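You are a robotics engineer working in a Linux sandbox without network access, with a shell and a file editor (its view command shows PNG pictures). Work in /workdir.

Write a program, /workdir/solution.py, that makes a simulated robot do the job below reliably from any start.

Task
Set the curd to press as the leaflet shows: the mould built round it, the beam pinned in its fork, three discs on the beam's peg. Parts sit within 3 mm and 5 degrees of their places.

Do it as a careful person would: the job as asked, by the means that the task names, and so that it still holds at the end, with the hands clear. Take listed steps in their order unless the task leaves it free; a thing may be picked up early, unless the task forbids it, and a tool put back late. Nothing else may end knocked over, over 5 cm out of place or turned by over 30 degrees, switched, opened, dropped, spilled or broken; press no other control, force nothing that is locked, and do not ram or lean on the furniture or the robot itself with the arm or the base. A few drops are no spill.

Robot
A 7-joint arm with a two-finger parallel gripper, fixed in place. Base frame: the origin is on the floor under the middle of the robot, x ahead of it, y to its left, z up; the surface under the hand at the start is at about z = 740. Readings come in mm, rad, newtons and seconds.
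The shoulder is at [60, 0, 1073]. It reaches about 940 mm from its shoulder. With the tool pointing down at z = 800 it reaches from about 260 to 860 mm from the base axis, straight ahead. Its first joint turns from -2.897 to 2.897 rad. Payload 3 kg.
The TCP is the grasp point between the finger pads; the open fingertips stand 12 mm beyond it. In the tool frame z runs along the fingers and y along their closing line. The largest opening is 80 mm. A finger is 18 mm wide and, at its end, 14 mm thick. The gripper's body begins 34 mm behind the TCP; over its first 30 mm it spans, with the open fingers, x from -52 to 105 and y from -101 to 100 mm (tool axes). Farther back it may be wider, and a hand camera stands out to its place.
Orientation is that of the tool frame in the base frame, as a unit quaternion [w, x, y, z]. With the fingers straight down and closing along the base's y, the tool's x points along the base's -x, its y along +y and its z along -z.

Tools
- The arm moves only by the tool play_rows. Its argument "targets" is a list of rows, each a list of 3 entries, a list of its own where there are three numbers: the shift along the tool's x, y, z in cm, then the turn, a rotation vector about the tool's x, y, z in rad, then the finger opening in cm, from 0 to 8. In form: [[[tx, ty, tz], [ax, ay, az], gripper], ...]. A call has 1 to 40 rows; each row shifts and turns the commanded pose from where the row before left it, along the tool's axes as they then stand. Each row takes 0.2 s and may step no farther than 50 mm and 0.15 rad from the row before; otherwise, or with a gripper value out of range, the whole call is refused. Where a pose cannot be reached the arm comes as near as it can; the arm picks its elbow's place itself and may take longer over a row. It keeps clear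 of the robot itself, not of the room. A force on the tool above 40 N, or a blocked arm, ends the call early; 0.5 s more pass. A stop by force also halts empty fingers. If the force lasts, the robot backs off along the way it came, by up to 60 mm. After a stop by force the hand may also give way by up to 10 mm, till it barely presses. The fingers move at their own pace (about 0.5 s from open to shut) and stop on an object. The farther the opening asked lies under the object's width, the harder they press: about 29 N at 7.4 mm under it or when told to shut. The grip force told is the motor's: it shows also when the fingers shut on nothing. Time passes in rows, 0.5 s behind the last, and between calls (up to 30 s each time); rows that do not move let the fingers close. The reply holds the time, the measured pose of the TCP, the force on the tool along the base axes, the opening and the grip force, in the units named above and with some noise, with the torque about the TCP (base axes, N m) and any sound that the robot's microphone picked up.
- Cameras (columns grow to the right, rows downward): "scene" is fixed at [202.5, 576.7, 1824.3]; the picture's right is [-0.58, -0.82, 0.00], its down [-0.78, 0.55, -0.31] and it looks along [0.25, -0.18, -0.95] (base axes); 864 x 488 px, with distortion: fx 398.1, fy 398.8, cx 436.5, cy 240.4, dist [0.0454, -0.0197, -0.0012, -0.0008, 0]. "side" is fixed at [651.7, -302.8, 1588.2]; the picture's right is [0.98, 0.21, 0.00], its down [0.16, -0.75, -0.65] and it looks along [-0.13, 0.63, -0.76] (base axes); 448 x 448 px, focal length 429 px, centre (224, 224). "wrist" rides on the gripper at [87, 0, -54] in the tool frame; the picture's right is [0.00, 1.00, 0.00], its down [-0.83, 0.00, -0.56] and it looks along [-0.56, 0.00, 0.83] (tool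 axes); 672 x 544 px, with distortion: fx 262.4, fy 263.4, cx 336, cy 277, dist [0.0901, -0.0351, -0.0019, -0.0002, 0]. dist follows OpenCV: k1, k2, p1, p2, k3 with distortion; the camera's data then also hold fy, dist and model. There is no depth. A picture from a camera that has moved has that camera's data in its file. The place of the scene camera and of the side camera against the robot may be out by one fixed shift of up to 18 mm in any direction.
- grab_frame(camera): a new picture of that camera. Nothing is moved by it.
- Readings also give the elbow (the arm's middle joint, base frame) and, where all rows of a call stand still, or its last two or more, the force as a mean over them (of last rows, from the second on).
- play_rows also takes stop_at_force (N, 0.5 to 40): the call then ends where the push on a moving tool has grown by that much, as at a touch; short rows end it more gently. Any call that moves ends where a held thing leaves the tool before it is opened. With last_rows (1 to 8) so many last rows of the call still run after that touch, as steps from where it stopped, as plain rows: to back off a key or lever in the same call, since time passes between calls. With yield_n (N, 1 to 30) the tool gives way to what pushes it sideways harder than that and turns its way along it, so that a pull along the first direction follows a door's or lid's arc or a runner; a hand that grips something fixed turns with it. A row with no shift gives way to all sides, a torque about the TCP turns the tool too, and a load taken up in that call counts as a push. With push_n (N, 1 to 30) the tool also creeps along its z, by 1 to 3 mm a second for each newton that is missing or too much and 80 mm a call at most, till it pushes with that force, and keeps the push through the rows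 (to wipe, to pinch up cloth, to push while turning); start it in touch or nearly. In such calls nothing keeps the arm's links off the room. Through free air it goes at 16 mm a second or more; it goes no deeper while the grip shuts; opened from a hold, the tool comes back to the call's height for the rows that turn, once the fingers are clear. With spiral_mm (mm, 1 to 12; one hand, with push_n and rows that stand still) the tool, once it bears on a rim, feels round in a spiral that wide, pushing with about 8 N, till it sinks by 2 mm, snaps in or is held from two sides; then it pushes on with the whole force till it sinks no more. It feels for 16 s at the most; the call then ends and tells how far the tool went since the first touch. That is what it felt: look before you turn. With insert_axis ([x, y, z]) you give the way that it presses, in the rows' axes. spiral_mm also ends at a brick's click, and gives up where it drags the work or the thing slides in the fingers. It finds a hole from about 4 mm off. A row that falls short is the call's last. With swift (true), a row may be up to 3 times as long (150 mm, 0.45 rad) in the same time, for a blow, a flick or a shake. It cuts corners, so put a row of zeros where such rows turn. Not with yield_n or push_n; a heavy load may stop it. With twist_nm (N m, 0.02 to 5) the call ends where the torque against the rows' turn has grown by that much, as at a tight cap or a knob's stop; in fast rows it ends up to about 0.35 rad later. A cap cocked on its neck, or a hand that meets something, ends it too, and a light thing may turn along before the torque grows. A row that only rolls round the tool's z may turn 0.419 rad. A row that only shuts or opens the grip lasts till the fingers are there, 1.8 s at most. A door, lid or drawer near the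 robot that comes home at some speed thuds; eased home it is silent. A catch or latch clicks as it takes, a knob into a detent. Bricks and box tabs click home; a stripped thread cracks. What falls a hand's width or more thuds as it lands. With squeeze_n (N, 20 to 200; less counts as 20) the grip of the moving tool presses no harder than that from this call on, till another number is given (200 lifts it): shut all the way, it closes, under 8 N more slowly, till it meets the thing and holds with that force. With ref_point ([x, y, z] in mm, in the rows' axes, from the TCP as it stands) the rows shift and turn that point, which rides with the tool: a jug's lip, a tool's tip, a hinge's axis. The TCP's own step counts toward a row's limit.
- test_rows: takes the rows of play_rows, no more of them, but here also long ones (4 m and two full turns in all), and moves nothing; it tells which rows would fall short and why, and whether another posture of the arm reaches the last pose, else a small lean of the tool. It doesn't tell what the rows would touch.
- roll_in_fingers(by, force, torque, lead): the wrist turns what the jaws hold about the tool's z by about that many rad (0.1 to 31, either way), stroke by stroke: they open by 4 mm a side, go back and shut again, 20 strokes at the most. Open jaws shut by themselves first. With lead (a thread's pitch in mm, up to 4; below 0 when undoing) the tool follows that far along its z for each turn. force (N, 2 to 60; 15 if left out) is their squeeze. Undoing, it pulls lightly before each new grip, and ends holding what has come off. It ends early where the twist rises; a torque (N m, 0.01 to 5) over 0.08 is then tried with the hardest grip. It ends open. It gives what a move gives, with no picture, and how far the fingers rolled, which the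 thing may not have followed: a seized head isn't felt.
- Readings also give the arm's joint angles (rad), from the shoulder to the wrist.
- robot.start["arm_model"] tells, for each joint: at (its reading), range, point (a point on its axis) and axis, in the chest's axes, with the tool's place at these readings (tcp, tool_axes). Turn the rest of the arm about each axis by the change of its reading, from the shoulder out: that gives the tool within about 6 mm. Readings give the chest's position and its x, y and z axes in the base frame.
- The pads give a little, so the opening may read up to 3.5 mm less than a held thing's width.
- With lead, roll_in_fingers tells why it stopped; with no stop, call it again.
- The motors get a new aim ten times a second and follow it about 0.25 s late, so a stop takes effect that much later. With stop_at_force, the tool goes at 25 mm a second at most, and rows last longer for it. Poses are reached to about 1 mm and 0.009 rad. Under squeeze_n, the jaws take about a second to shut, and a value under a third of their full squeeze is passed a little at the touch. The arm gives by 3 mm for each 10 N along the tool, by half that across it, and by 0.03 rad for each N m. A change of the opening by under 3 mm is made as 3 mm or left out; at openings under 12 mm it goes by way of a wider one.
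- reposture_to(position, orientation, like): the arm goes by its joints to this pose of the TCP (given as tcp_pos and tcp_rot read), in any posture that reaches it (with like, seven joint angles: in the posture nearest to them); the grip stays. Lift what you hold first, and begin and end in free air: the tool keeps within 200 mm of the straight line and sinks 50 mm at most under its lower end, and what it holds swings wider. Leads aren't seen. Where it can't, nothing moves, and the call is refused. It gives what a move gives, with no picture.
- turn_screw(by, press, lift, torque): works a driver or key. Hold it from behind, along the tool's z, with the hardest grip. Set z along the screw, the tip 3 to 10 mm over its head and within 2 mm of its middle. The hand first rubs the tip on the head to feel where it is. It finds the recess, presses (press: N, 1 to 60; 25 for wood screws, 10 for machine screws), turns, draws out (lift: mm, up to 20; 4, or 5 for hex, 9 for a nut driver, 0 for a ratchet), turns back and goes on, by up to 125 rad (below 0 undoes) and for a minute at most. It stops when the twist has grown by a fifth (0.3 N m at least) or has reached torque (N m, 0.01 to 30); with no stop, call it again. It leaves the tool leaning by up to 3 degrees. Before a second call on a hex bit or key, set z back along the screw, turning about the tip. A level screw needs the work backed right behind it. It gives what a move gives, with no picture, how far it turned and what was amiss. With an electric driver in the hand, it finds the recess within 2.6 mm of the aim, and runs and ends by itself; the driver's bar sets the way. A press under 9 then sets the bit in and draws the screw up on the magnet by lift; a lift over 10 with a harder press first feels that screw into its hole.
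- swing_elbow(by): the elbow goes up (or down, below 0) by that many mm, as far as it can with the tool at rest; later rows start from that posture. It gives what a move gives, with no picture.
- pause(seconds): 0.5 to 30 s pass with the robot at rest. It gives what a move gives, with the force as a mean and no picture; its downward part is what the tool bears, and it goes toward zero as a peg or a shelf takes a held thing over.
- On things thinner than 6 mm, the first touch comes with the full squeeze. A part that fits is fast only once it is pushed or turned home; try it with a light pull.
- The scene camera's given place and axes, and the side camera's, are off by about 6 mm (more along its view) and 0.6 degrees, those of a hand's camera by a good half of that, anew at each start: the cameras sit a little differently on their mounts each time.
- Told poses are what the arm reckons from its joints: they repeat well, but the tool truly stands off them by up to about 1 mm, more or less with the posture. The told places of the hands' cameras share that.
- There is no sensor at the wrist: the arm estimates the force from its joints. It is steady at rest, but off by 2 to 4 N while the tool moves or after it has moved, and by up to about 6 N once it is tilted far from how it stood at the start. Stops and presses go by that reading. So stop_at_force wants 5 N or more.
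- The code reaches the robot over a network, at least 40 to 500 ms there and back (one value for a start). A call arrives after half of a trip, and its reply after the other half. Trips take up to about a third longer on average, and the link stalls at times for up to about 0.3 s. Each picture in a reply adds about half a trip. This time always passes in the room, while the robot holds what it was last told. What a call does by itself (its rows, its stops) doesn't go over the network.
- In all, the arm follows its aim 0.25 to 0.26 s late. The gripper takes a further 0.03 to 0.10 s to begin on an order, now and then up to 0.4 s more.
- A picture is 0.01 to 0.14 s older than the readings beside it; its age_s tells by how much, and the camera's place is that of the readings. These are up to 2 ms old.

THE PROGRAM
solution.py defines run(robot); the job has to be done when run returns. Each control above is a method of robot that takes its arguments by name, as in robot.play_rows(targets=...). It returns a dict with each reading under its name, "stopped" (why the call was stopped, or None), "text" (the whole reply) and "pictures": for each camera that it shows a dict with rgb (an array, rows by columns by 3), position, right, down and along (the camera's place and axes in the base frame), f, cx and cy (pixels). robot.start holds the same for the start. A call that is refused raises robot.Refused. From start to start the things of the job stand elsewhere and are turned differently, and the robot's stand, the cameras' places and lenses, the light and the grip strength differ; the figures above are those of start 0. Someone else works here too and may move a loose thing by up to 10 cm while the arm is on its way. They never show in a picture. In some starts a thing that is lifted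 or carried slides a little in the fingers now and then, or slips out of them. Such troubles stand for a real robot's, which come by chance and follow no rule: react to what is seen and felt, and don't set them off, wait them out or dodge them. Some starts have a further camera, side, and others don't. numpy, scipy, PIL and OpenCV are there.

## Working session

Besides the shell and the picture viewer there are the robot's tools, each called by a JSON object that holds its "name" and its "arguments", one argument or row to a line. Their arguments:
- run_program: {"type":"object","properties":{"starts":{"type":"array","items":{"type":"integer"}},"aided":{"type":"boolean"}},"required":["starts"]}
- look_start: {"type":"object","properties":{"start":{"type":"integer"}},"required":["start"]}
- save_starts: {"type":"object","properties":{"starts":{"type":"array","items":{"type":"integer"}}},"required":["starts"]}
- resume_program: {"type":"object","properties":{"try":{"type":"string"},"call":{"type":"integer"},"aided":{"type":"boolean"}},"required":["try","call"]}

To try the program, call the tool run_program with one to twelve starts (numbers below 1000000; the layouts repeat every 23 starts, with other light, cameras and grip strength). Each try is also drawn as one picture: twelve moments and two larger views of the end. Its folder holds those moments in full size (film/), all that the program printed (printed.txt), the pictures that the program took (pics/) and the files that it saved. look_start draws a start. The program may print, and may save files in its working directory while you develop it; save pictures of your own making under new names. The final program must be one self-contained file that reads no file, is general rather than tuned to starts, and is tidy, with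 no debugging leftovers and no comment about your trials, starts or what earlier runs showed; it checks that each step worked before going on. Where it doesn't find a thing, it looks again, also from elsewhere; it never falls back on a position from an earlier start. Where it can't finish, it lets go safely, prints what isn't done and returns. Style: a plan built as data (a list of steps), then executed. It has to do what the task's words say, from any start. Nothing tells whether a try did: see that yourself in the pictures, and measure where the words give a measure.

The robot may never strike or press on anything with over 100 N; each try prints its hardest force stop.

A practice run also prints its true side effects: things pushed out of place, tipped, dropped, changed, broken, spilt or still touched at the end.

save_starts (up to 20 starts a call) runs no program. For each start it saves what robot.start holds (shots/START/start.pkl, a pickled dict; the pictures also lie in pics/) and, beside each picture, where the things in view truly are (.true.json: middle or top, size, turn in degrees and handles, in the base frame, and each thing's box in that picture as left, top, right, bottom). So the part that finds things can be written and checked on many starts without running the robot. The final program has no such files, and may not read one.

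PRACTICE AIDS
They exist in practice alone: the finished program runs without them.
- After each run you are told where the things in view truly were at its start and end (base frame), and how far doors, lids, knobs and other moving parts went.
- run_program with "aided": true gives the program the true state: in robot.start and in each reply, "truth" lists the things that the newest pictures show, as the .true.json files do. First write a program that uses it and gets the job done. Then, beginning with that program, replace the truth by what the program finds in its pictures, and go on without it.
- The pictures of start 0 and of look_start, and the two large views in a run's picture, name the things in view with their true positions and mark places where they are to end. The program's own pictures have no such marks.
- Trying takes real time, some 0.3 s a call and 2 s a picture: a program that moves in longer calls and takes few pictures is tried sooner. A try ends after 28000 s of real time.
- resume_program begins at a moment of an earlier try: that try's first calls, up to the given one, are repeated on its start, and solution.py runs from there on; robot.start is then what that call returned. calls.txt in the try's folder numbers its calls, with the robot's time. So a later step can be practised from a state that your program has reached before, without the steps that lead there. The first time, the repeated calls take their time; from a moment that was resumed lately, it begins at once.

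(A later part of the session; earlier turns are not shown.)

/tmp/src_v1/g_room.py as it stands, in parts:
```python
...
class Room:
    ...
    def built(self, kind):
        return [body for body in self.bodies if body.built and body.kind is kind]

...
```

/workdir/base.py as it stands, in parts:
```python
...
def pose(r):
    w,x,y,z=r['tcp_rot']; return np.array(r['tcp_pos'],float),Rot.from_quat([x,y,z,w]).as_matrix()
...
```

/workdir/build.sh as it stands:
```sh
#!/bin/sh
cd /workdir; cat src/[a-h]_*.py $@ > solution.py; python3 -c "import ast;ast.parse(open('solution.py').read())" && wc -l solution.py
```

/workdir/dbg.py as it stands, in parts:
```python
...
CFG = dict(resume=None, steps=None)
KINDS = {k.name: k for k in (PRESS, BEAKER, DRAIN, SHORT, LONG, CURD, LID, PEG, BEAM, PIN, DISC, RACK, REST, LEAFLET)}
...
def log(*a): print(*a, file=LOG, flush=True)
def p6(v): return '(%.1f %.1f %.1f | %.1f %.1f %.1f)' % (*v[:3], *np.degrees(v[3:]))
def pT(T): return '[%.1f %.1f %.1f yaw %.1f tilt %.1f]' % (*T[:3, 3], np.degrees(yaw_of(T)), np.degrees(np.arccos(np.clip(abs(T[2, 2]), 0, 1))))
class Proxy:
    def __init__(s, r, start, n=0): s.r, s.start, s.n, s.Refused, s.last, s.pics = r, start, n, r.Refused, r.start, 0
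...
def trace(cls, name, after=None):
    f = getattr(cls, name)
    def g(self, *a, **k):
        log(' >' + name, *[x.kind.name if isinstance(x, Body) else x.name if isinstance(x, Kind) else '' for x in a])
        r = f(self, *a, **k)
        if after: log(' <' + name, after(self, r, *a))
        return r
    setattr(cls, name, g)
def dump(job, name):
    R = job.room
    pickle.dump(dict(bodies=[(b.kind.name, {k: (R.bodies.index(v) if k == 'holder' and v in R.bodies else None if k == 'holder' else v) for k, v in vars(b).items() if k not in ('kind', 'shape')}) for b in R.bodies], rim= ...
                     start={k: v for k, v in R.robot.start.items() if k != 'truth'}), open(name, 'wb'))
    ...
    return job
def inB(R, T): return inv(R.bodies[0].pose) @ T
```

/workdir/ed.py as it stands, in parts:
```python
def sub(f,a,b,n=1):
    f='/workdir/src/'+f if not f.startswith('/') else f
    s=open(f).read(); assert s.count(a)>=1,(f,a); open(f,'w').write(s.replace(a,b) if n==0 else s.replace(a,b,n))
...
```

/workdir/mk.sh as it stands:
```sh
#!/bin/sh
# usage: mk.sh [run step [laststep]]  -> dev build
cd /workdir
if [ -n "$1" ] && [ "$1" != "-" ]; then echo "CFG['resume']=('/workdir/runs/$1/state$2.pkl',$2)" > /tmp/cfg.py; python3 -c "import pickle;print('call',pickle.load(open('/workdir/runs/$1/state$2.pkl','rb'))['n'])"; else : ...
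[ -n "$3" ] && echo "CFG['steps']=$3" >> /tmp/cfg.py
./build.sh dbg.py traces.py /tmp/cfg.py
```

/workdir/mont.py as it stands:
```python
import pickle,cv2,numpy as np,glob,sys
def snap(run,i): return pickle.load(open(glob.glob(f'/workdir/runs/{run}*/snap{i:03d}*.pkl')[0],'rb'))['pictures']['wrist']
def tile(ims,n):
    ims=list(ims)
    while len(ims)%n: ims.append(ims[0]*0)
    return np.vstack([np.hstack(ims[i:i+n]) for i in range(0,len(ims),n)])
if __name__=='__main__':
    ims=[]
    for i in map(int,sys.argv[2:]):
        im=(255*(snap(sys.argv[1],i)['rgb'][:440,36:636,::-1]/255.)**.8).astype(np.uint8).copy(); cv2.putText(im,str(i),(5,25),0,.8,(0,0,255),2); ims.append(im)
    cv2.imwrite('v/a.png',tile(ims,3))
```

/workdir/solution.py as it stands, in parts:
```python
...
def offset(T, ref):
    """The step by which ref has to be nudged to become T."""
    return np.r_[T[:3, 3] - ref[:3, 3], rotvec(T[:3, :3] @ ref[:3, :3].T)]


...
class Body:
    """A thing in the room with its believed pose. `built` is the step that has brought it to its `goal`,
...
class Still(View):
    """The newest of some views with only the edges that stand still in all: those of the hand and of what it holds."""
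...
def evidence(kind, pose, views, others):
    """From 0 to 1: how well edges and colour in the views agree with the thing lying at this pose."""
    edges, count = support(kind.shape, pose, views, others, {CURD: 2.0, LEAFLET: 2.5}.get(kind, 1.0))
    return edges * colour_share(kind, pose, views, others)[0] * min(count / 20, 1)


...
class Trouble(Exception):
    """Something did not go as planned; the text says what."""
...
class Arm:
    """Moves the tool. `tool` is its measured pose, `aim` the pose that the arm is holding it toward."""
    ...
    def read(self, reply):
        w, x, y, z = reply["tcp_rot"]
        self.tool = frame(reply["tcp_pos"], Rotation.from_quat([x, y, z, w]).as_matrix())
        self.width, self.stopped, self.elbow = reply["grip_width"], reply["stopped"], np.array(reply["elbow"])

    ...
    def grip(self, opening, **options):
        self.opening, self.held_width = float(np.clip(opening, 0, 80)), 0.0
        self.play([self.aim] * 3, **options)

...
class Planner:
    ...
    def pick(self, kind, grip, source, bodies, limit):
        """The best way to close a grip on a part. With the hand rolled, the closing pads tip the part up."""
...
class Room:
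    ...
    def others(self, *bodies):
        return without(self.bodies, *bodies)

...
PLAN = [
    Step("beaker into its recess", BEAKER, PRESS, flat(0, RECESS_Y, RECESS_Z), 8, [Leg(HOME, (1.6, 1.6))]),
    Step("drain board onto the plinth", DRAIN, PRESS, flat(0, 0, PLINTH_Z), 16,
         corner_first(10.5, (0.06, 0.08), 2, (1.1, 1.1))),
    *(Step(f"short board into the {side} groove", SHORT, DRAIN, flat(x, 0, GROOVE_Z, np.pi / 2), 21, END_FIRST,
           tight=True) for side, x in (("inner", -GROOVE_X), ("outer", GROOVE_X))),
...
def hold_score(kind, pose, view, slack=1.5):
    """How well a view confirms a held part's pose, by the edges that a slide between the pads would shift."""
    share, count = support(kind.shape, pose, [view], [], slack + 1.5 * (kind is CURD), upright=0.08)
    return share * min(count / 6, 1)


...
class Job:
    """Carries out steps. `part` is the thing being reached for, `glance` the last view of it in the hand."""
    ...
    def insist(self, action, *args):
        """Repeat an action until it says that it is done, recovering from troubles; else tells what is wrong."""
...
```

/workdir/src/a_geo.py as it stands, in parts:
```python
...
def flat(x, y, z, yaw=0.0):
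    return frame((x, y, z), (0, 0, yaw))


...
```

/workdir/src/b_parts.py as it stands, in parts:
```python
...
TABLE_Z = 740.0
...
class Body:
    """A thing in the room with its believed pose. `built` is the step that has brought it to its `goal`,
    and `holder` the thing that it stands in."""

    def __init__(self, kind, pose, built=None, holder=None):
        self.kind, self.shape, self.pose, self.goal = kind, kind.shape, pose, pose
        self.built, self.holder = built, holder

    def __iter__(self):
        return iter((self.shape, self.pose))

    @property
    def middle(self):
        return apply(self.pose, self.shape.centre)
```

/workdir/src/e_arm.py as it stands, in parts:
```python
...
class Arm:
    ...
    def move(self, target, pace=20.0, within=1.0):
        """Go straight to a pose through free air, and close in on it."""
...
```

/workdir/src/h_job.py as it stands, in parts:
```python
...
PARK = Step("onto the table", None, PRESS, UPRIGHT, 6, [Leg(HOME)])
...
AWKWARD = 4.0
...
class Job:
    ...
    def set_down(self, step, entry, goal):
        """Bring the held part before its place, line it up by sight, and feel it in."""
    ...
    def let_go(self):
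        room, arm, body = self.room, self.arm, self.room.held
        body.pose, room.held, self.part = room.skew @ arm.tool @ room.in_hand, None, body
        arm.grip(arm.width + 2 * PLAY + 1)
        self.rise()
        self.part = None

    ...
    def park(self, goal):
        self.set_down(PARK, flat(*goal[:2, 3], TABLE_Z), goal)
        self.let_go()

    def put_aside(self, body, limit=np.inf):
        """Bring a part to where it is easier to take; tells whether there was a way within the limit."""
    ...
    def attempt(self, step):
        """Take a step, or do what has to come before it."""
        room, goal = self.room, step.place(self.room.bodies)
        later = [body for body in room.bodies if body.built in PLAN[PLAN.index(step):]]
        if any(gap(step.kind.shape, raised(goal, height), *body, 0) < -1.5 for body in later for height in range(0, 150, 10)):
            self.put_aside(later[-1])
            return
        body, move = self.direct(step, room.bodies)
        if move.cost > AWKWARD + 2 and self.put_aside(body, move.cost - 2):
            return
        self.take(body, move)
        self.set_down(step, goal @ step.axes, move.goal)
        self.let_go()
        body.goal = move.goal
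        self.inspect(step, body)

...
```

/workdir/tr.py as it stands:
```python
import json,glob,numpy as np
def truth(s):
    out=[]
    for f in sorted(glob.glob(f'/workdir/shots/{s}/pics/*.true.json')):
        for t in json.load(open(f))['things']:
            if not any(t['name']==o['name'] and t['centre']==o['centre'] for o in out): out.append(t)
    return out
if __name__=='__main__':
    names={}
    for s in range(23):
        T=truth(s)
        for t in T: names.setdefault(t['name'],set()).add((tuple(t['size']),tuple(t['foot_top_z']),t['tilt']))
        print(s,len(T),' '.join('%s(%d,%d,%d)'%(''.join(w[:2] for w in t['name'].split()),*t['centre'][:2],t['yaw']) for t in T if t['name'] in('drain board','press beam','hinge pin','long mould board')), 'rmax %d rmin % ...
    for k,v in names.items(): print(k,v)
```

```bash
cd /workdir && cat src/f_*.py; cat dev.py lg.sh
```

```text
# ---------------------------------------------------------------- grips and routes

LEANS = np.radians([0, 8, -8, 16, -16, 25, -25, 35, -35, 45, -45])
COMPASS = np.linspace(0, 2 * np.pi, 16, endpoint=False)
FINGERTIPS = np.array([9.5, 14.5, 12.0])
STEEP = np.radians(np.arange(-63, 64, 7))
# The room that the fingers, the gripper's body and the arm's links need at least, and would like to have (mm).
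NEED, WISH = np.array([0.8, 3.0, 5.0]), np.array([3.0, 12.0, 35.0])
CARRY_ROOM, CARRY_HEIGHT = 18.0, 85.0
PLAY = 5.0  # The fingers open by this much on each side of a part.


class Grip:
    """The tool's pose in a part's frame, the width between the pads, and how little we like it."""

    def __init__(self, pose, width, cost):
        self.pose, self.width, self.cost = pose, width, cost


def pinches(width, closing, tips, way=-UP, leans=LEANS):
    """Grips that close along `closing`, with the fingertips coming along `way` as far as one of `tips`.
    A tip is x, y, z and its cost."""
    grips = []
    for *tip, cost in tips:
        for side in (1, -1):
            axes = frame(rot=np.array([np.cross(side * closing, way), side * closing, way]).T)
            for lean in leans:
                tcp = np.array(tip) - way * (12 * np.cos(lean) + 9.5 * abs(np.sin(lean)))
                grips.append(Grip(shifted(axes @ frame(rot=lean * Y), tcp), width,
                                  cost + (2.0 if lean < 0 else 1.5) * lean ** 2))
    return grips


GRIPS = {
    BEAKER: (pinches(51, Y, [(0, 0, 26, 0), (0, 0, 33, 0.7)])
             + pinches(49, Y, [(10, 0, z, 2) for z in (22, 32)], X, STEEP)
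             + pinches(46, Y, [(0, 0, 22, 2)], UP, STEEP)),
    DRAIN: (pinches(6, Y, [(x, 52, 13.8, abs(x) / 50) for x in (0, 18, -18, 36, -36, 55, -55)])
            + pinches(6, X, [(x, y, 13.8, 0.8 + abs(y) / 60) for x in (72, -72) for y in (0, 18, -18, 35, -35)])
            + pinches(6, Y, [(x, -52, 13.8, 0.6 + abs(x) / 60) for x in (26, -26, 55, -55)])
            + pinches(26, X, [(0, -68, 8.5, 1.5)])),
    SHORT: (pinches(8, Y, [(x, 0, z, abs(abs(x) - 18) / 40 + (z - 41) / 20)
                           for x in (18, -18, 8, -8, 32, -32) for z in (41, 47, 54)])
            + pinches(8, Y, [(x, 0, 55, 2) for x in (-18, -5)], X, STEEP)
            + pinches(66.2, UP, [(x, -2.4, 33.1, 2) for x in (-18, -5, 5, 18)], -Y, STEEP)),
    LONG: (pinches(8, Y, [(x, 0, 46.5, abs(x) / 20) for x in (0, 14, -14, 28, -28)])
           + pinches(8, Y, [(x, 0, 50, 2) for x in (-36, -25)], X, STEEP)
           + pinches(59.3, UP, [(x, -2.4, 29.65, 2) for x in (-30, -15, 15, 30)], -Y, STEEP)),
    CURD: pinches(50, Y, [(x, 0, z, abs(x) / 20 + (z - 16) / 15) for x in (0, 10, -10, 20, -20) for z in (16, 23, 29)]),
    LID: ([grip for turn in np.radians([0, 22.5, -22.5, 45, -45, 67.5, -67.5, 90])
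           for grip in pinches(28, flat(0, 0, 0, turn)[:3, 0], [(0, 0, 15, 0.3 * abs(turn))])]
          + pinches(54, Y, [(x, 0, 6, 3) for x in (-15, 0)], X, STEEP)
          + pinches(54, Y, [(x, 0, 14, 3) for x in (-10, 10)], UP, STEEP)),
    PEG: (pinches(21.6, Y, [(0, 0, 22, 0), (0, 0, 29, 0.6)])
          + pinches(21.6, Y, [(8.5, 0, z, 2) for z in (26, 33)], X, STEEP)
          + pinches(21.6, Y, [(0, 0, 26, 2)], UP, STEEP)),
    BEAM: pinches(16, Y, [(x, 0, z, abs(x + 85) / 90 + (z - 4) / 10) for x in range(-100, 100, 15)
                          for z in (4, 10, 15)]),
    PIN: (pinches(18.8, X, [(0, -12.8, -7.5, 0), (0, -15, -7.5, 0.4)])
          + pinches(18.8, X, [(0, -17, 0, 2)], -Y, STEEP)),
    DISC: pinches(53, Y, [(0, 0, 2, 0), (0, 0, 5, 1), (0, 0, 7.5, 3)]),
}
ROLLS = {SHORT: (0, 0.1, -0.1), LONG: (0, 0.1, -0.1), CURD: (0, 0.1, -0.1, 0.2, -0.2),
         DRAIN: (0, 0.1, -0.1, 0.2, -0.2, 0.3, -0.3)}


def alike(kind, pose):
    """The poses in which a thing looks and works the same."""
    count = 24 if kind.round else kind.symmetry
    return [pose @ flat(0, 0, 0, 2 * np.pi * i / count) for i in range(count)]


def room_for(shape, pose, bodies, enough=30.0):
    """How far a shape is from the table and from the bodies, up to `enough`."""
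    least = min(lowest(shape, pose) - TABLE_Z, enough)
    for body in bodies:
        if least > 0:
            least = gap(shape, pose, *body, least)
    return least


def roofed(shapes, bodies):
    """Whether something hangs over the shapes, so that they cannot be lifted straight up."""
    floor = min(lowest(*shape) for shape in shapes)
    return any(gap(shape, raised(T, height), *roof, 9) < 8 for roof in bodies if lowest(*roof) > floor + 55
               for height in range(20, 260, 25) for shape, T in shapes)


class Move:
    """A way to take a part from the pose `source` to the pose `goal`: it is gripped at `pick`, from `opening`."""

    def __init__(self, cost=np.inf, grip=None, source=None, pick=None, opening=0.0, goal=None):
        self.cost, self.grip, self.source, self.pick, self.opening, self.goal = cost, grip, source, pick, opening, goal


class Planner:
    """Finds poses and ways that the arm can take without touching anything."""

    def __init__(self, linkage):
        self.linkage = linkage

    def link_room(self, angles, bodies):
        centres, radii = self.linkage.links(angles)
        heights = np.array([body.shape.centre @ body.pose[2, :3] + body.pose[2, 3] + body.shape.radius for body in bodies])
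        tall = [body for body, top in zip(bodies, heights) if top + WISH[2] > (centres[:, 2] - radii).min()]
        distances = [centres[:, 2] - TABLE_Z] + [shape.depth(apply(inv(T), centres), solid=True) for shape, T in tall]
        return (np.min(distances, 0) - radii).min()

    def cost(self, tool, opening, bodies):
        """How awkward it is to come down to a pose from above; inf if it cannot be done."""
        if tool[2, 2] > -0.3 or abs(tool[2, 1]) > 0.35 or not self.linkage.may_reach(tool):
            return np.inf
        rooms = WISH.copy()
        for i, (shape, T) in zip((1, 0, 0), hand_bodies(tool, opening)):
            rooms[i] = room_for(shape, T, bodies, rooms[i])
            if rooms[i] < NEED[i]:
                return np.inf
        if roofed(hand_bodies(tool, 80), bodies):
            return np.inf
        angles, above = self.linkage.posture(tool), self.linkage.posture(raised(tool, 90))
        if angles is None or above is None:
            return np.inf
        rooms[2], strain = self.link_room(angles, bodies), max(self.linkage.strain(angles), self.linkage.strain(above))
        if rooms[2] < NEED[2] or strain > 1:
            return np.inf
        _, bearing, _, heading = self.linkage.split(tool)[:4]
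        tight = np.clip((WISH - rooms) / (WISH - NEED), 0, 1)
        return 2 * strain ** 2 + 2 * (tight ** 2).sum() + 0.04 * (heading - bearing) ** 2

    def pick(self, kind, grip, source, bodies, limit):
        """The best way to close a grip on a part. With the hand rolled, the closing pads tip the part up."""
        best, bottom = Move(limit), lowest(kind.shape, source)
        around = bodies + [Body(kind, source)]
        for roll in ROLLS.get(kind, (0,)):
            extra = grip.cost + (roll != 0) + (roll / 0.2) ** 2
            for T in alike(kind, source) if extra < best.cost else ():
                tool = T @ grip.pose
                side = tool[:3, 1] * np.sign(roll)
                pivot = frame(np.r_[tool[:2, 3] + side[:2] * grip.width / 2, bottom])
                tip = pivot @ frame(rot=np.cross(UP, side) * abs(roll)) @ inv(pivot)
                opening = min(80, grip.width + 2 * (PLAY + (tool[2, 3] + 10 - bottom) * abs(roll)))
                if lowest(kind.shape, tip @ T) > bottom - 1.5:
                    cost = extra + self.cost(tip @ tool, opening, around)
                    if cost < best.cost:
                        best = Move(cost, grip, T, tip @ tool, opening)
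        return best

    def transfer(self, kind, source, goals, bodies, run_up=np.zeros(3), limit=np.inf):
        """The best move of a part to one of the goals, which it comes to from `run_up` beside."""
        best = Move(limit)
        for grip in () if roofed([(kind.shape, source)], bodies) else sorted(GRIPS[kind], key=lambda grip: grip.cost):
            move = self.pick(kind, grip, source, bodies, best.cost - 0.05)
            if move.grip:
                cost, goal = self.put(kind, grip, goals, bodies, run_up)
                if move.cost + cost < best.cost:
                    best = Move(move.cost + cost, grip, move.source, move.pick, move.opening, goal)
        return best

    def put(self, kind, grip, goals, bodies, run_up=np.zeros(3)):
        """(cost, pose) of the goal at which a part held in the grip is left most easily."""
        return min(((max(self.cost(shifted(T @ grip.pose, share * run_up), min(grip.width + 2 * PLAY, 80),
                                   bodies + [Body(kind, goal)]) for share in range(1 + run_up.any())), T)
                    for goal in goals for T in alike(kind, goal)), key=lambda pair: pair[0], default=(np.inf, None))

    def touches(self, body, bodies):
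        """(cost, tool pose) of the ways to set the shut fingertips on top of a part, the best first."""
        eye, size = body.middle + 1000 * UP, np.ptp(body.shape.bounds, axis=0)
        grid = np.indices((3, 3, 1)).reshape(3, -1).T - (1, 1, 0)
        rays = apply(body.pose, body.shape.centre + 0.3 * size * grid) - eye
        lengths = body.shape.hit(apply(inv(body.pose), eye), rays @ body.pose[:3, :3])
        spots = [eye + length * ray for length, ray in zip(lengths, rays) if np.isfinite(length)]
        spots.append(max(apply(body.pose, body.shape.points), key=lambda point: point[2]))
        options = []
        for heading, lean, roll in product(COMPASS, (0, -0.25, 0.25, 0.5, 0.75), (0, 0.17, -0.17, 0.33, -0.33)):
            axes = flat(0, 0, 0, yaw_of(bodies[0].pose) + heading) @ frame(rot=(roll, -lean, 0)) @ DOWN
            tip = apply(axes, FINGERTIPS * np.sign(-axes[2, :3].round(3)))
            for spot in spots:
                tool = shifted(axes, spot - tip + 1.5 * UP)
                effort = lean ** 2 + 4 * roll ** 2 + bool(lean and roll) + np.linalg.norm((spot - eye)[:2]) / 20
                options.append((effort + self.cost(tool, 0, bodies + [body]), tool))
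        return sorted((option for option in options if np.isfinite(option[0])), key=lambda option: option[0])

    def drag(self, body, bodies, allowed):
        """The tool pose and shift with which the fingertips slide a part to an allowed place where it can be gripped."""
        touches, best = self.touches(body, bodies), (np.inf, None, None)
        for heading in yaw_of(bodies[0].pose) + COMPASS:
            going = touches[:150]
            for length in range(10, 170, 10):
                shift = length * flat(0, 0, 0, heading)[:3, 0]
                pose = shifted(body.pose, shift)
                if min(gap(body.shape, raised(pose, 2), *other, 1) for other in bodies) < 0 or not allowed(pose):
                    break
                if length % 30 == 0:
                    going = list(dropwhile(lambda touch: np.isinf(self.cost(shifted(touch[1], shift), 0, bodies)), going))
                    if not going:
                        break
                    effort = 0.3 * going[0][0] + length / 100
                    for grip in GRIPS[body.kind]:
                        move = self.pick(body.kind, grip, pose, bodies, best[0] - effort - 0.05)
                        if move.grip and not roofed([(body.shape, pose)], bodies):
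                            best = (move.cost + effort, going[0][1], shift)
        return best[1:]

    def free(self, tool, opening, bodies, load=None):
        """Whether the tool, with the (shape, pose in the tool's frame) it carries, can pass through this pose."""
        shapes = ([(load[0], tool @ load[1])] if load else []) + hand_bodies(tool, opening)
        if any(lowest(*shape) < TABLE_Z + CARRY_HEIGHT or room_for(*shape, bodies, CARRY_ROOM) < CARRY_ROOM
               for shape in shapes):
            return False
        angles = self.linkage.posture(tool)
        return angles is not None and self.linkage.strain(angles) < 1 and self.link_room(angles, bodies) > CARRY_ROOM

    def clear_above(self, tool, *setting):
        """The lowest free pose straight above the tool."""
        poses = (raised(tool, height) for height in range(0, 300, 15))
        return next((T for T in poses if self.free(T, *setting)), raised(tool, 90))

    def route(self, start, end, *setting):
        """Poses that lead up, across at the lowest height that is free, and down to the end.
        Where that is out of reach, the arm draws in and holds the tool upright on its way."""
        first, last = self.clear_above(start, *setting), self.clear_above(end, *setting)
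        for drawn_in in (False, True):
            for z in np.arange(max(first[2, 3], last[2, 3]), TABLE_Z + 500, 20.0):
                stops = [raised(T, z - T[2, 3]) for T in (start, end)]
                if drawn_in:
                    sides = [self.linkage.split(T) for T in stops]
                    stops = [first, *(self.linkage.join(np.r_[520, side[1:4], 0, 0, 0]) for side in sides), last]
                across = [T for a, b in zip(stops, stops[1:]) for T in self.linkage.swing(a, b)]
                if all(self.free(T, *setting) for T in across[::3] + across[1::3] + across[2::3] + stops[:1]):
                    return straight(start, stops[0], 25) + stops[:1] + across + stops[-1:] + straight(stops[-1], end, 25)
        raise Trouble("there is no free way for the arm")


import sys,pickle,glob,json,time,os
for f in sorted(glob.glob('/workdir/src/[a-h]_*.py')): exec(compile(open(f).read(),f,'exec'))
from mont import tile
from tr import truth
rad,deg=np.radians,np.degrees
np.set_printoptions(suppress=True,linewidth=170)
def survey_views(s): return [View(pickle.load(open(f,'rb'))['pictures']['wrist'],80) for f in sorted(glob.glob(f'/workdir/runs/011_start{s}/snap*.pkl'))]
KN={'whey beaker':(BEAKER,0,0),'drain board':(DRAIN,0,11.4),'short mould board':(SHORT,0,0),'long mould board':(LONG,0,0),'curd bundle':(CURD,0,0),'pressing board':(LID,0,0),'pressing peg':(PEG,0,0),'press beam':(BEAM,0,0),'hinge pin':(PIN,0,-14),'iron disc':(DISC,0,0)}
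def true_bodies(T):
    B=[]
    for t in T:
        if t['name'] in KN:
            k,dx,dy=KN[t['name']]; B.append(Body(k,flat(*t['centre'][:2],762 if k is PIN else t['foot_top_z'][0],rad(t['yaw']))@flat(dx,dy,0)))
    bs=[b for b in B if b.kind in(SHORT,LONG)]; B.append(Body(RACK,flat(*np.mean([b.pose[:2,3] for b in bs],0),740,yaw_of(bs[0].pose))))
    B.append(Body(REST,[b for b in B if b.kind is PIN][0].pose@inv(CRADLE)))
    return B
def draw(v,bodies,k=2,only=None,gamma=.75):
    im=cv2.resize((255*(v.rgb[:,:,::-1]/255)**gamma).astype(np.uint8),None,fx=k,fy=k,interpolation=cv2.INTER_CUBIC)
    for sh,T in (bodies if only is None else only):
        P,t,l=sh.edges(apply(inv(T),v.eye))[:3]; P=apply(T,P); ok=v.sees(P,bodies)
        for u in v.project(P[ok]): cv2.circle(im,tuple(np.round(((u+.5)*k-.5)*16).astype(int)),12,(0,255,0),-1,cv2.LINE_AA,4)
    return im
KINDS={k.name:k for k in (PRESS,BEAKER,DRAIN,SHORT,LONG,CURD,LID,PEG,BEAM,PIN,DISC,RACK,REST,LEAFLET)}
def world(s):
    W,M=pickle.load(open(f'/workdir/v/world{s}.pkl','rb')); return [Body(KINDS[n],T) for n,T in W],M
def pic(f):
    d=json.load(open(f[:-4]+'.json')); d=d.get('camera',d) if isinstance(d.get('camera'),dict) else d
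    d['rgb']=cv2.imread(f)[:,:,::-1]; return d
def wrist_files(run): return sorted(glob.glob(f'/workdir/runs/{run}/pics/*wrist.png'),key=lambda f:int(os.path.basename(f).split('_')[0]))
def run_views(run,M=None,width=80):
    V=[View(pic(f),width,M) for f in wrist_files(run)[1:]]
    tab=table_colour(V[:10])
    for v in V: v.table=tab
    return V
def state(run,i):
    d=pickle.load(open(f'/workdir/runs/{run}/state{i}.pkl','rb')); B=[]
    for n,v in d['bodies']:
        b=Body(KINDS[n],v['pose']); vars(b).update(v); B.append(b)
    return B,d['mount'],d['table']
def rview(run,n,M,tab,width=80):
    return View(pic(wrist_files(run)[n]),width,M,tab)
def anchored(v,B,without=()):
    press=B[0].pose; parts=[b for b in B if b.built and b not in without]
    seen=refine(Group(parts,press),press,[v],[b for b in B if b not in parts],ANCHOR,(4,3,2,2)); v.correct(press@inv(seen)); return v
def crop(im,v,P,half,k):
    c=((v.project(np.asarray(P,float))+.5)*k).astype(int); im=cv2.copyMakeBorder(im,half,half,half,half,cv2.BORDER_CONSTANT); return im[c[1]:c[1]+2*half,c[0]:c[0]+2*half]
def data(run): return pickle.load(open(f'/workdir/runs/{run}/data.pkl','rb'))
def scene_of(run,d):
    B=[Body(KINDS[n],T,built) for n,T,built in d['bodies']]; v=rview(run,d['pic'],d['mount'],d['table'],d['width'])
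    if 'skew' in d: v.correct(d['skew'])
    return B,B[d['body']],v
def label(im,t): cv2.putText(im,t,(4,16),0,.5,(0,255,255),1,cv2.LINE_AA); return im
#!/bin/sh
# lg.sh run fromstep tostep [raw]
f=/workdir/runs/$1/log.txt
sed -n "/^STEP $2 /,/^STEP $3 /p" $f | if [ -z "$4" ]; then grep -v '^   #' | grep -v '>measure\|>set_down\|>let_go\|>inspect\|clamp' | awk '/feel False/{n++; if(n<=3||n%10==0)print; next}{n=0;print}'; else sed "s/{'stop_at_force': \([0-9]*\)[.0]*}/S\1/; s/stopped in row/stop/"; fi | cut -c1-${W:-150}
```

```bash
cd /workdir && python3 - <<'EOF'
import re
s=open('dbg.py').read()
a=s.index('def dump(job, name):'); b=s.index('def inB(')
s=s[:a]+'''def enc(R, k, v):
    if k == 'holder': return R.bodies.index(v) if v in R.bodies else None
    if k == 'built' and v in PLAN: return ('step', PLAN.index(v))
    return v
def dump(job, name):
    R = job.room
    pickle.dump(dict(bodies=[(b.kind.name, {k: enc(R, k, v) for k, v in vars(b).items() if k not in ('kind', 'shape')}) for b in R.bodies], rim=R.rim, mount=R.mount, table=R.table, n=R.robot.n,
                     start={k: v for k, v in R.robot.start.items() if k != 'truth'}), open(name, 'wb'))
def load(robot, f):
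    d = pickle.load(open(f, 'rb'))
    job = Job(Proxy(robot, d['start'], d['n'])); R = job.room
    for n, v in d['bodies']:
        b = Body(KINDS[n], v['pose']); vars(b).update(v); R.bodies.append(b)
        if isinstance(b.built, tuple): b.built = PLAN[b.built[1]]
    for b in R.bodies: b.holder = None if b.holder is None else R.bodies[b.holder]
    R.mount, R.table, R.rim = d['mount'], d['table'], d['rim']; R.arm.read(robot.start); R.arm.aim = R.arm.tool; R.arm.opening = min(80, R.arm.width)
    return job
'''+s[b:]
open('dbg.py','w').write(s)
EOF
cat > traces.py <<'EOF'
def mv(m): return 'none' if not m.grip else 'cost %.1f grip %s lean %.0f open %.1f' % (m.cost, m.grip.pose[:3, 3], np.degrees(np.arcsin(m.pick[2, 0])), m.opening)
_d = Job.direct
def d_(self, step, bodies):
    r = _d(self, step, bodies)
    if bodies is self.room.bodies: log(' direct', mv(r[1]))
    return r
Job.direct = d_
trace(Job, 'detour', lambda j, r, b, *a: '%s %s %s' % (b.kind.name, mv(r), r.grip and pT(r.goal)))
trace(Job, 'in_the_way', lambda j, r: [(b.kind.name, round(c, 1)) for b, c in r])
trace(Job, 'measure', lambda j, r, b, v: '%s ev %.2f' % (pT(b.pose), evidence(b.kind, b.pose, v[-1:], j.room.others(b))))
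trace(Job, 'take'); trace(Job, 'set_down'); trace(Job, 'let_go'); trace(Job, 'drag'); trace(Job, 'put_down')
trace(Room, 'find', lambda R, r, *a: '%s %s' % (r, pT(R.bodies[-1].pose)))
trace(Search, 'fallen', lambda s, r, k, p: '%.2f %s' % (r[0], r[1] is not None and pT(r[1])))
trace(Planner, 'drag', lambda s, r, *a: r[0] is not None and '%s %s' % (pT(r[0]), r[1]))
_ch = Job.check_hand
def ch(self, view):
    R = self.room; before = R.in_hand; had = self.glance
    view.pic = R.robot.pics
    note('hand', self, R.held, skew=R.skew, glance=had and getattr(had, 'pic', R.robot.pics - 1)); r = _ch(self, view)
    d = offset(R.in_hand, before)
    log(' check_hand %s %.2f still %.2f change %s skew@tool %s' % (r, hold_score(R.held.kind, R.held.pose, view), hold_score(R.held.kind, R.held.pose, Still([had, view])) if had else -1, p6(d), p6(offset(R.skew @ self.arm.tool, self.arm.tool))))
    if np.linalg.norm(d * (1, 1, 1, 60, 60, 60)) > 3: EVENTS.append('%d:slid %.0f/%.0f' % (CUR[0], np.linalg.norm(d[:3]), np.degrees(np.linalg.norm(d[3:]))))
    return r
Job.check_hand = ch
_feel = Arm.feel
def feel(self, target, near, **k):
    r = _feel(self, target, near, **k); R = JOB[0].room
    if R.held: T = inB(R, R.skew @ self.tool @ R.in_hand); log('  feel', r, 'part', pT(T))
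    return r
Arm.feel = feel
def t_init(self, text):
    Exception.__init__(self, text); log(' TROUBLE', text); EVENTS.append('%d:%s' % (CUR[0], text[:40]))
Trouble.__init__ = t_init
trace(Job, 'recover')
CUR, DATA = [-1], []
def note(what, job, body, **more):
    R = job.room; T = R.robot.truth
    DATA.append(dict(what=what, step=CUR[0], pic=R.robot.pics, body=R.bodies.index(body), bodies=[(b.kind.name, b.pose, bool(b.built)) for b in R.bodies], mount=R.mount, table=R.table, in_hand=R.in_hand, width=job.arm.width, truth=T, **more))
    pickle.dump(DATA, open('data.pkl', 'wb'))
_in = Job.inspect
def ins(self, step, body):
    note('inspect', self, body, goal=body.goal); was = [b for b in self.room.bodies if b.built] + [body]; r = _in(self, step, body)
    for b in was:
        if not b.built: EVENTS.append('%d:unbuilt %s' % (CUR[0], b.kind.name))
    return r
Job.inspect = ins
_j = Job.judge
def judge(self, body, views):
    r = _j(self, body, views)
    if r[1] is not body.pose: log('  judge', body.kind.name, bool(body.built), r[0], 'ev %.2f' % evidence(body.kind, r[1], views, self.room.others(body)), 'miss', p6(offset(r[1], body.goal)), 'views', len(views))
    return r
Job.judge = judge
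trace(Job, 'inspect', lambda j, r, st, b: 'built %s' % bool(b.built))
JOB, EVENTS = [], []
def run(robot):
    i, reason = -1, None
    try:
        if CFG['resume']: job = load(robot, CFG['resume'][0]); first = CFG['resume'][1]; JOB.append(job)
        else:
            job = Job(Proxy(robot, robot.start)); JOB.append(job); reason = job.insist(job.room.survey); first = -1
            log('SURVEY', [(b.kind.name[:5]) for b in job.room.bodies], 'lost', [l[0].name for l in job.room.lost])
        if first < 0: dump(job, 'state-1.pkl'); job.insist(job.make_way)
        for i, step in enumerate(PLAN):
            if i < first or (CFG['steps'] and i >= CFG['steps']): continue
            CUR[0] = i; dump(job, 'state%d.pkl' % i); log('STEP', i, step.text, 'after call', job.room.robot.n)
            reason = job.insist(job.advance, PLAN[:i + 1])
            if reason: break
        dump(job, 'state14.pkl')
        print('STOPPED %d %s' % (i, reason) if reason else 'DONE', EVENTS[:12]); log('STOPPED' if reason else 'DONE', reason, EVENTS)
    except Exception:
        log(traceback.format_exc()); print('FAILED step', i, EVENTS[:6], traceback.format_exc()[-160:]); log('FAILED', i, EVENTS)
EOF
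./mk.sh && ./py -m pyflakes solution.py 2>&1 | head; ls runs | tail -5
```

```text
2078 solution.py
python3.13: No module named pyflakes
019_start3
019_start6
019_start7
019_start8
020_start5
```

```bash
cd /workdir && cat ed.py && ./py - <<'EOF'
from ed import *
sub('src/b_parts.py','''    """A thing in the room with its believed pose. `built` is the step that has brought it to its `goal`,
    and `holder` the thing that it stands in."""''','''    """A thing in the room with its believed pose. `built` is the step that has brought it to its `goal`,
    `holder` the thing that it stands in, and `parked` tells that it has been put aside."""''')
sub('src/b_parts.py','self.built, self.holder = built, holder','self.built, self.holder, self.parked = built, holder, False')
sub('src/h_job.py','''        self.set_down(PARK, flat(*goal[:2, 3], TABLE_Z), goal)
        self.let_go()''','''        self.set_down(PARK, flat(*goal[:2, 3], TABLE_Z), goal)
        self.room.held.parked = True
        self.let_go()''')
sub('src/h_job.py','''        if move.cost > AWKWARD + 2 and self.put_aside(body, move.cost - 2):
            return''','''        awkward = not move.grip or move.cost > AWKWARD + 2 and not body.parked
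        if awkward and self.put_aside(body, move.cost - 2):
            return''')
EOF
./mk.sh
```

```text
def sub(f,a,b,n=1):
    f='/workdir/src/'+f if not f.startswith('/') else f
    s=open(f).read(); assert s.count(a)>=1,(f,a); open(f,'w').write(s.replace(a,b) if n==0 else s.replace(a,b,n))
def between(f,a,b,new):
    f='/workdir/src/'+f if not f.startswith('/') else f
    s=open(f).read(); i=s.index(a); j=s.index(b,i+1) if b else len(s); open(f,'w').write(s[:i]+new+s[j:])
2078 solution.pyTraceback (most recent call last):
  File "<stdin>", line 2, in <module>
  File "/workdir/ed.py", line 3, in sub
    s=open(f).read(); assert s.count(a)>=1,(f,a); open(f,'w').write(s.replace(a,b) if n==0 else s.replace(a,b,n))
      ~~~~^^^
FileNotFoundError: [Errno 2] No such file or directory: '/workdir/src/src/b_parts.py'
```

{"name": "run_program", "arguments": {
  "starts": [5,10,16],
  "aided": true
}}

```text
start 5: the program ran to its end; ended at 4545 s after 2301 calls; force stops 0; side effects: none; picture: runs/021_start5/film.png
truly, at the start (base frame, mm): whey beaker middle [703.0, 408.0, 762.0], turned -59.0 degrees; drain board middle [384.0, 748.0, 752.0], turned -15.0 degrees; short mould board middle [267.0, 587.0, 779.0], turned 44.0 degrees; short mould board middle [241.0, 615.0, 779.0], turned 44.0 degrees; curd bundle middle [805.0, 314.0, 762.0], turned -78.0 degrees; long mould board middle [214.0, 642.0, 776.0], turned 44.0 degrees; long mould board middle [188.0, 669.0, 776.0], turned 44.0 degrees; pressing board middle [741.0, 527.0, 755.0], turned 163.0 degrees; pressing peg middle [795.0, 167.0, 761.0], turned -77.0 degrees; press beam middle [417.0, 380.0, 774.0], turned -38.0 degrees; hinge pin middle [731.0, 247.0, 762.0],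 turned -45.0 degrees; iron disc middle [562.0, 610.0, 746.0], turned 112.0 degrees; iron disc middle [609.0, 321.0, 746.0], turned 102.0 degrees; iron disc middle [650.0, 139.0, 746.0], turned 107.0 degrees
truly, at the end (base frame, mm): whey beaker middle [468.0, 432.0, 768.0], turned -24.0 degrees; drain board middle [525.0, 491.0, 808.0], turned -45.0 degrees; short mould board middle [498.0, 535.0, 836.0], turned 45.0 degrees; short mould board middle [568.0, 465.0, 835.0], turned 45.0 degrees; curd bundle middle [534.0, 501.0, 831.0], turned -45.0 degrees; long mould board middle [556.0, 523.0, 839.0], turned 135.0 degrees; long mould board middle [511.0, 477.0, 839.0], turned 135.0 degrees; pressing board middle [532.0, 501.0, 868.0], turned 135.0 degrees; pressing peg middle [532.0, 501.0, 891.0], turned -44.0 degrees; press beam middle [525.0, 510.0, 947.0], turned -44.0 degrees; hinge pin middle [411.0, 603.0, 925.0], turned -45.0 degrees; iron disc middle [625.0, 545.0, 746.0], turned 111.0 degrees; iron disc middle [625.0, 412.0, 939.0], turned 121.0 degrees; iron disc middle [624.0, 413.0, 951.0], turned -109.0 degrees
STOPPED 13 there is no way to grip the disc ['-1:the disc is not where it was', '-1:the disc is not where it was', '-1:the disc is not where it was', '-1:the disc is not where it was', '-1:the disc is not where it was', '-1:the disc is not where it was', '-1:the disc is not where it was', '-1:the disc is not where it was', '-1:the disc is not where it was', '3:slid 3/7', '4:the fingers did not get the curd', '4:the fingers did not get the curd']

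start 10: the program ran to its end; ended at 2532 s after 1131 calls; force stops 0; side effects: none; picture: runs/021_start10/film.png
truly, at the start (base frame, mm): whey beaker middle [592.0, 489.0, 762.0], turned 1.0 degrees; drain board middle [316.0, 849.0, 752.0], turned -172.0 degrees; short mould board middle [161.0, 705.0, 779.0], turned 36.0 degrees; short mould board middle [138.0, 736.0, 779.0], turned 36.0 degrees; curd bundle middle [484.0, 743.0, 762.0], turned -106.0 degrees; long mould board middle [116.0, 766.0, 776.0], turned 36.0 degrees; long mould board middle [93.0, 797.0, 776.0], turned 36.0 degrees; pressing board middle [600.0, 633.0, 755.0], turned -141.0 degrees; pressing peg middle [662.0, 531.0, 761.0], turned -39.0 degrees; press beam middle [320.0, 475.0, 774.0], turned -37.0 degrees; hinge pin middle [698.0, 307.0, 762.0], turned -35.0 degrees; iron disc middle [471.0, 323.0, 746.0], turned -122.0 degrees; iron disc middle [570.0, 240.0, 746.0], turned -165.0 degrees; iron disc middle [681.0, 178.0, 746.0], turned 115.0 degrees
truly, at the end (base frame, mm): whey beaker middle [398.0, 503.0, 768.0], turned 62.0 degrees; drain board middle [456.0, 561.0, 808.0], turned -45.0 degrees; short mould board middle [430.0, 603.0, 835.0], turned 45.0 degrees; short mould board middle [499.0, 534.0, 836.0], turned 45.0 degrees; curd bundle middle [467.0, 568.0, 831.0], turned -45.0 degrees; long mould board middle [488.0, 591.0, 839.0], turned 135.0 degrees; long mould board middle [442.0, 546.0, 839.0], turned 135.0 degrees; pressing board middle [466.0, 568.0, 868.0], turned -45.0 degrees; pressing peg middle [467.0, 568.0, 891.0], turned -78.0 degrees; press beam middle [454.0, 581.0, 947.0], turned -44.0 degrees; hinge pin middle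 [345.0, 678.0, 925.0], turned -45.0 degrees; iron disc middle [555.0, 485.0, 939.0], turned -16.0 degrees; iron disc middle [556.0, 483.0, 963.0], turned -152.0 degrees; iron disc middle [556.0, 484.0, 951.0], turned 145.0 degrees; pin rest middle [674.0, 322.0, 752.0], turned -33.0 degrees
DONE ['-1:the pressing board is not where it was', '1:slid 3/5', '4:slid 3/0', '4:the curd does not go in', '4:the curd does not go in', '4:the curd does not go in', '4:the curd does not go in', '4:the curd does not go in', '4:the curd does not go in', '4:the curd does not go in', '4:the curd does not go in', '4:slid 4/3']

start 16: the program ran to its end; ended at 260 s after 115 calls; force stops 0; side effects: sk curd drain is still touched; picture: runs/021_start16/film.png
truly, at the start (base frame, mm): whey beaker middle [547.0, 223.0, 762.0], turned 50.0 degrees; drain board middle [399.0, 743.0, 752.0], turned -89.0 degrees; short mould board middle [243.0, 591.0, 779.0], turned 44.0 degrees; short mould board middle [216.0, 618.0, 779.0], turned 44.0 degrees; curd bundle middle [641.0, 510.0, 762.0], turned -95.0 degrees; long mould board middle [190.0, 646.0, 776.0], turned 44.0 degrees; long mould board middle [163.0, 673.0, 776.0], turned 44.0 degrees; pressing board middle [809.0, 318.0, 755.0], turned -56.0 degrees; pressing peg middle [574.0, 333.0, 751.0], turned -138.0 degrees; press beam middle [352.0, 371.0, 774.0], turned -42.0 degrees; hinge pin middle [749.0, 182.0, 762.0], turned -55.0 degrees; iron disc middle [687.0, 318.0, 746.0], turned -21.0 degrees; iron disc middle [708.0, 66.0, 746.0], turned -136.0 degrees; iron disc middle [601.0, 83.0, 746.0], turned -66.0 degrees; board rack middle [203.0, 632.0, 750.0], turned 44.0 degrees
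truly, at the end (base frame, mm): whey beaker middle [432.0, 398.0, 768.0], turned 67.0 degrees; drain board middle [396.0, 735.0, 1041.0], turned -89.0 degrees; short mould board middle [243.0, 591.0, 779.0], turned 44.0 degrees; short mould board middle [216.0, 618.0, 779.0], turned 44.0 degrees; curd bundle middle [641.0, 510.0, 762.0], turned -95.0 degrees; long mould board middle [190.0, 646.0, 776.0], turned 44.0 degrees; long mould board middle [163.0, 673.0, 776.0], turned 44.0 degrees; pressing board middle [809.0, 318.0, 755.0], turned -56.0 degrees; pressing peg middle [574.0, 333.0, 751.0], turned -138.0 degrees; press beam middle [352.0, 371.0, 774.0], turned -42.0 degrees; hinge pin middle [749.0, 182.0, 762.0], turned -55.0 degrees; iron disc middle [687.0, 318.0, 746.0], turned -21.0 degrees; iron disc middle [708.0, 66.0, 746.0], turned -136.0 degrees; iron disc middle [601.0, 83.0, 746.0], turned -66.0 degrees; board rack middle [203.0, 632.0, 750.0], turned 44.0 degrees
STOPPED 1 there is no place to put the drain board down ['1:there is no free way for the arm', '1:there is no place to put the drain board', '1:there is no place to put the drain board', '1:there is no place to put the drain board', '1:there is no place to put the drain board', '1:there is no place to put the drain board', '1:there is no place to put the drain board', '1:there is no place to put the drain board', '1:there is no place to put the drain board', '1:there is no place to put the drain board', '1:there is no place to put the drain board']
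```

```bash
cd /workdir; ./py - <<'EOF'
from ed import *
sub('b_parts.py','''    """A thing in the room with its believed pose. `built` is the step that has brought it to its `goal`,
    and `holder` the thing that it stands in."""''','''    """A thing in the room with its believed pose. `built` is the step that has brought it to its `goal`,
    `holder` the thing that it stands in, and `parked` tells that it has been put aside."""''')
sub('b_parts.py','self.built, self.holder = built, holder','self.built, self.holder, self.parked = built, holder, False')
sub('h_job.py','''        self.set_down(PARK, flat(*goal[:2, 3], TABLE_Z), goal)
        self.let_go()''','''        self.set_down(PARK, flat(*goal[:2, 3], TABLE_Z), goal)
        self.room.held.parked = True
        self.let_go()''')
sub('h_job.py','''        if move.cost > AWKWARD + 2 and self.put_aside(body, move.cost - 2):
            return''','''        awkward = not move.grip or move.cost > AWKWARD + 2 and not body.parked
        if awkward and self.put_aside(body, move.cost - 2):
            return''')
EOF
grep -v '^   #' runs/021_start5/log.txt | cut -c1-170 | head -40; echo; grep -v '^   #' runs/021_start16/log.txt | cut -c1-170 | sed -n '1,45p'
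```

```text
SURVEY ['press', 'leafl', 'beam', 'drain', 'board', 'short', 'short', 'long ', 'long ', 'pin r', 'hinge', 'press', 'curd', 'beake', 'disc', 'disc', 'disc', 'press'] lost 
 >in_the_way
 <in_the_way [('drain board', np.float64(4.0)), ('disc', inf)]
 >detour drain board 
 <detour drain board none None
 >detour disc 
 <detour disc none None
 >drag disc
 >drag disc  
 <drag [555.6 617.3 769.7 yaw -135.0 tilt 18.9] [ 63.66 -63.62   0.  ]
 >measure disc 
 <measure [562.0 610.8 740.1 yaw -0.0 tilt 0.0] ev 0.79
 >recover
 >find disc  
 >fallen disc 
 <fallen 0.90 [626.3 546.1 740.0 yaw -0.0 tilt 0.0]
 <find True [626.3 546.1 740.0 yaw -0.0 tilt 0.0]
 >in_the_way
 <in_the_way [('drain board', np.float64(4.0)), ('disc', inf)]
 >detour drain board 
 <detour drain board none None
 >detour disc 
 <detour disc cost 2.7 grip [ 0.  0. 17.] lean -0 open 63.0 [69.9 715.2 740.0 yaw 90.0 tilt 0.0]
 >take disc 
 >measure disc 
 <measure [626.2 546.1 740.1 yaw 45.0 tilt 0.0] ev 0.76
 >measure disc 
 TROUBLE the disc is not where it was
 >recover
 >find disc  
 >fallen disc 
 <fallen 0.90 [626.4 546.1 740.0 yaw -0.0 tilt 0.0]
 <find True [626.4 546.1 740.0 yaw -0.0 tilt 0.0]
 >in_the_way
 <in_the_way [('drain board', np.float64(4.0)), ('disc', inf)]
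 >detour drain board 
 <detour drain board none None
 >detour disc 
 <detour disc cost 2.7 grip [ 0.  0. 17.] lean -0 open 63.0 [69.9 715.2 740.0 yaw 90.0 tilt 0.0]
 >take disc 

 >find pressing peg  
 >fallen pressing peg 
 <fallen 0.92 [559.4 348.9 750.8 yaw -47.1 tilt 90.0]
 <find True [559.4 348.9 750.8 yaw -47.1 tilt 90.0]
SURVEY ['press', 'leafl', 'beam', 'drain', 'board', 'short', 'short', 'long ', 'long ', 'pin r', 'hinge', 'press', 'curd', 'beake', 'disc', 'disc', 'disc', 'press'] lost 
 >in_the_way
 <in_the_way []
STEP 0 beaker into its recess after call 60
 direct cost 0.0 grip [ 0.  0. 38.] lean 0 open 61.0
 >take beaker 
 >measure beaker 
 <measure [545.8 224.0 740.0 yaw 29.4 tilt 0.0] ev 0.94
 >measure beaker 
 <measure [545.7 224.1 740.0 yaw 29.4 tilt 0.0] ev 0.96
 >set_down   
    TRUTH whey beaker [546.0, 224.0, 857.0] 50.0 0
 check_hand True 0.95 still -1.00 change (-0.1 0.1 -0.0 | 0.1 -0.0 0.0) skew@tool (0.0 0.0 0.0 | 0.0 0.0 0.0)
    TRUTH whey beaker [432.0, 398.0, 851.0] 67.0 0
 check_hand True 0.93 still 0.91 change (-0.0 0.0 0.0 | 0.1 -0.0 -0.0) skew@tool (0.0 0.0 0.0 | 0.0 0.0 0.0)
    TRUTH whey beaker [432.0, 398.0, 786.0] 67.0 0
 check_hand True 0.95 still 0.93 change (0.0 -0.0 -0.0 | 0.1 -0.0 0.0) skew@tool (0.4 0.2 0.0 | -0.0 0.0 -0.0)
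  feel True part [0.3 -93.5 6.0 yaw 90.2 tilt 0.2]
 >let_go
 >inspect  beaker
    TRUTH whey beaker [432.0, 398.0, 768.0] 67.0 0
  judge beaker False True ev 0.86 miss (-0.1 1.0 -0.2 | 0.2 -0.1 -0.0) views 3
 <inspect built True
STEP 1 drain board onto the plinth after call 87
 direct cost 3.8 grip [  0.  -68.   20.5] lean -0 open 36.0
 >take drain board 
 >measure drain board 
 <measure [410.0 743.9 740.5 yaw -88.7 tilt 0.1] ev 0.91
 >measure drain board 
 <measure [409.9 743.9 740.6 yaw -88.7 tilt 0.1] ev 0.83
 >set_down   
    TRUTH drain board [399.0, 744.0, 847.0] -89.0 0
 check_hand True 0.90 still -1.00 change (-0.1 -0.0 0.2 | -0.0 -0.0 -0.0) skew@tool (0.0 0.0 0.0 | 0.0 0.0 0.0)
 TROUBLE there is no free way for the arm
 >recover
 >put_down
 TROUBLE there is no place to put the drain board down
 >recover
 >put_down
 TROUBLE there is no place to put the drain board down
 >recover
```

```bash
cd /workdir && grep -n 'TROUBLE' runs/021_start5/log.txt | cut -c1-100 | awk '{k=$2 $3 $4 $5 $6; c[k]++; if(c[k]<=2) print}' ; grep -n 'TROUBLE' runs/021_start10/log.txt | cut -c1-100 | awk '{k=$2 $3 $4 $5 $6; c[k]++; if(c[k]<=2) print}'; grep -m1 -B12 'TROUBLE' runs/021_start5/log.txt | cut -c1-150;  grep -m1 -B12 'TROUBLE' runs/021_start10/log.txt | cut -c1-150; grep -m1 -B8 'did not get the curd' runs/021_start5/log.txt | cut -c1-150
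```

```text
90: TROUBLE the disc is not where it was
130: TROUBLE the disc is not where it was
710: TROUBLE the fingers did not get the curd
748: TROUBLE the fingers did not get the curd
1017: TROUBLE it slipped out of the fingers
1777: TROUBLE the disc does not go in
2141: TROUBLE the disc does not go in
3602: TROUBLE there is no way to grip the disc
3613: TROUBLE there is no way to grip the disc
3707: TROUBLE the arm does not reach its aim
87: TROUBLE the pressing board is not where it was
557: TROUBLE the curd does not go in
620: TROUBLE the curd does not go in
1308: TROUBLE it slipped out of the fingers
1409: TROUBLE it slipped out of the fingers
 >detour disc 
 <detour disc cost 2.7 grip [ 0.  0. 17.] lean -0 open 63.0 [69.9 715.2 740.0 yaw 90.0 tilt 0.0]
 >take disc 
   #57 t189 play 22  -> [626.1 546.6 836.3] F[1.2 0.5 1.7] w79.7 g0 
   #58 t190 play 3  -> [626.2 546.7 836.6] F[0.5 0.1 1.2] w62.6 g0 
   #59 t191 play 2  -> [626.2 546.7 836.6] F[0.6 0.1 1.1] w62.6 g0 
   #60 picture 22
 >measure disc 
 <measure [626.2 546.1 740.1 yaw 45.0 tilt 0.0] ev 0.76
   #61 t193 play 4  -> [626.1 545.7 777.8] F[ 1.5 -1.   0.9] w62.6 g0 
   #62 picture 23
 >measure disc 
 TROUBLE the disc is not where it was
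   #55 t180 play 40  -> [ 414.8  414.6 1065. ] F[ 1.  -0.7  2.3] w80.0 g0 
   #56 t184 play 14  -> [601.4 631.8 854.8] F[ 1.9 -2.   1.8] w80.0 g0 
   #57 t185 swin 0 {'by': 200} -> [601.3 632.  855.1] F[ 0.7 -0.7  3.5] w80.0 g0 {'out of reach, approached as far as the arm can': 'row 1'}
   #58 t187 play 3  -> [601.4 632.  855.2] F[ 0.7 -0.6  3.4] w37.6 g0 
   #59 t188 play 2  -> [601.7 632.1 853.9] F[ 0.3 -0.6  2.3] w37.6 g0 
   #60 picture 21
 >measure pressing board 
 <measure [602.0 632.3 740.1 yaw -140.6 tilt 0.0] ev 0.94
   #61 t190 play 4  -> [602.  632.5 794.2] F[2.1 0.1 2.5] w37.6 g0 
   #62 picture 22
    TRUTH pressing board [628.0, 582.0, 755.0] -142.0 0
 >measure pressing board 
 TROUBLE the pressing board is not where it was
   #426 t1128 play 5  -> [799.6 313.5 807.3] F[ 0.6 -1.   1.3] w76.0 g0 
   #427 picture 124
 >measure curd 
 <measure [806.3 315.2 740.0 yaw -78.4 tilt 0.0] ev 0.95
   #428 t1129 play 2  -> [800.  314.1 802.3] F[0.8 0.3 1.3] w76.0 g0 
   #429 t1130 play 2  -> [799.7 313.9 801.2] F[1.2 1.5 1.2] w76.0 g0 
   #430 t1133 play 10 {'stop_at_force': 7.0} -> [801.  314.  773.8] F[-0.7  0.8  1.9] w76.0 g0 
   #431 t1135 play 3 {'squeeze_n': 20} -> [801.  314.1 773.8] F[0.5 1.4 0.7] w55.5 g20 
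 TROUBLE the fingers did not get the curd
```

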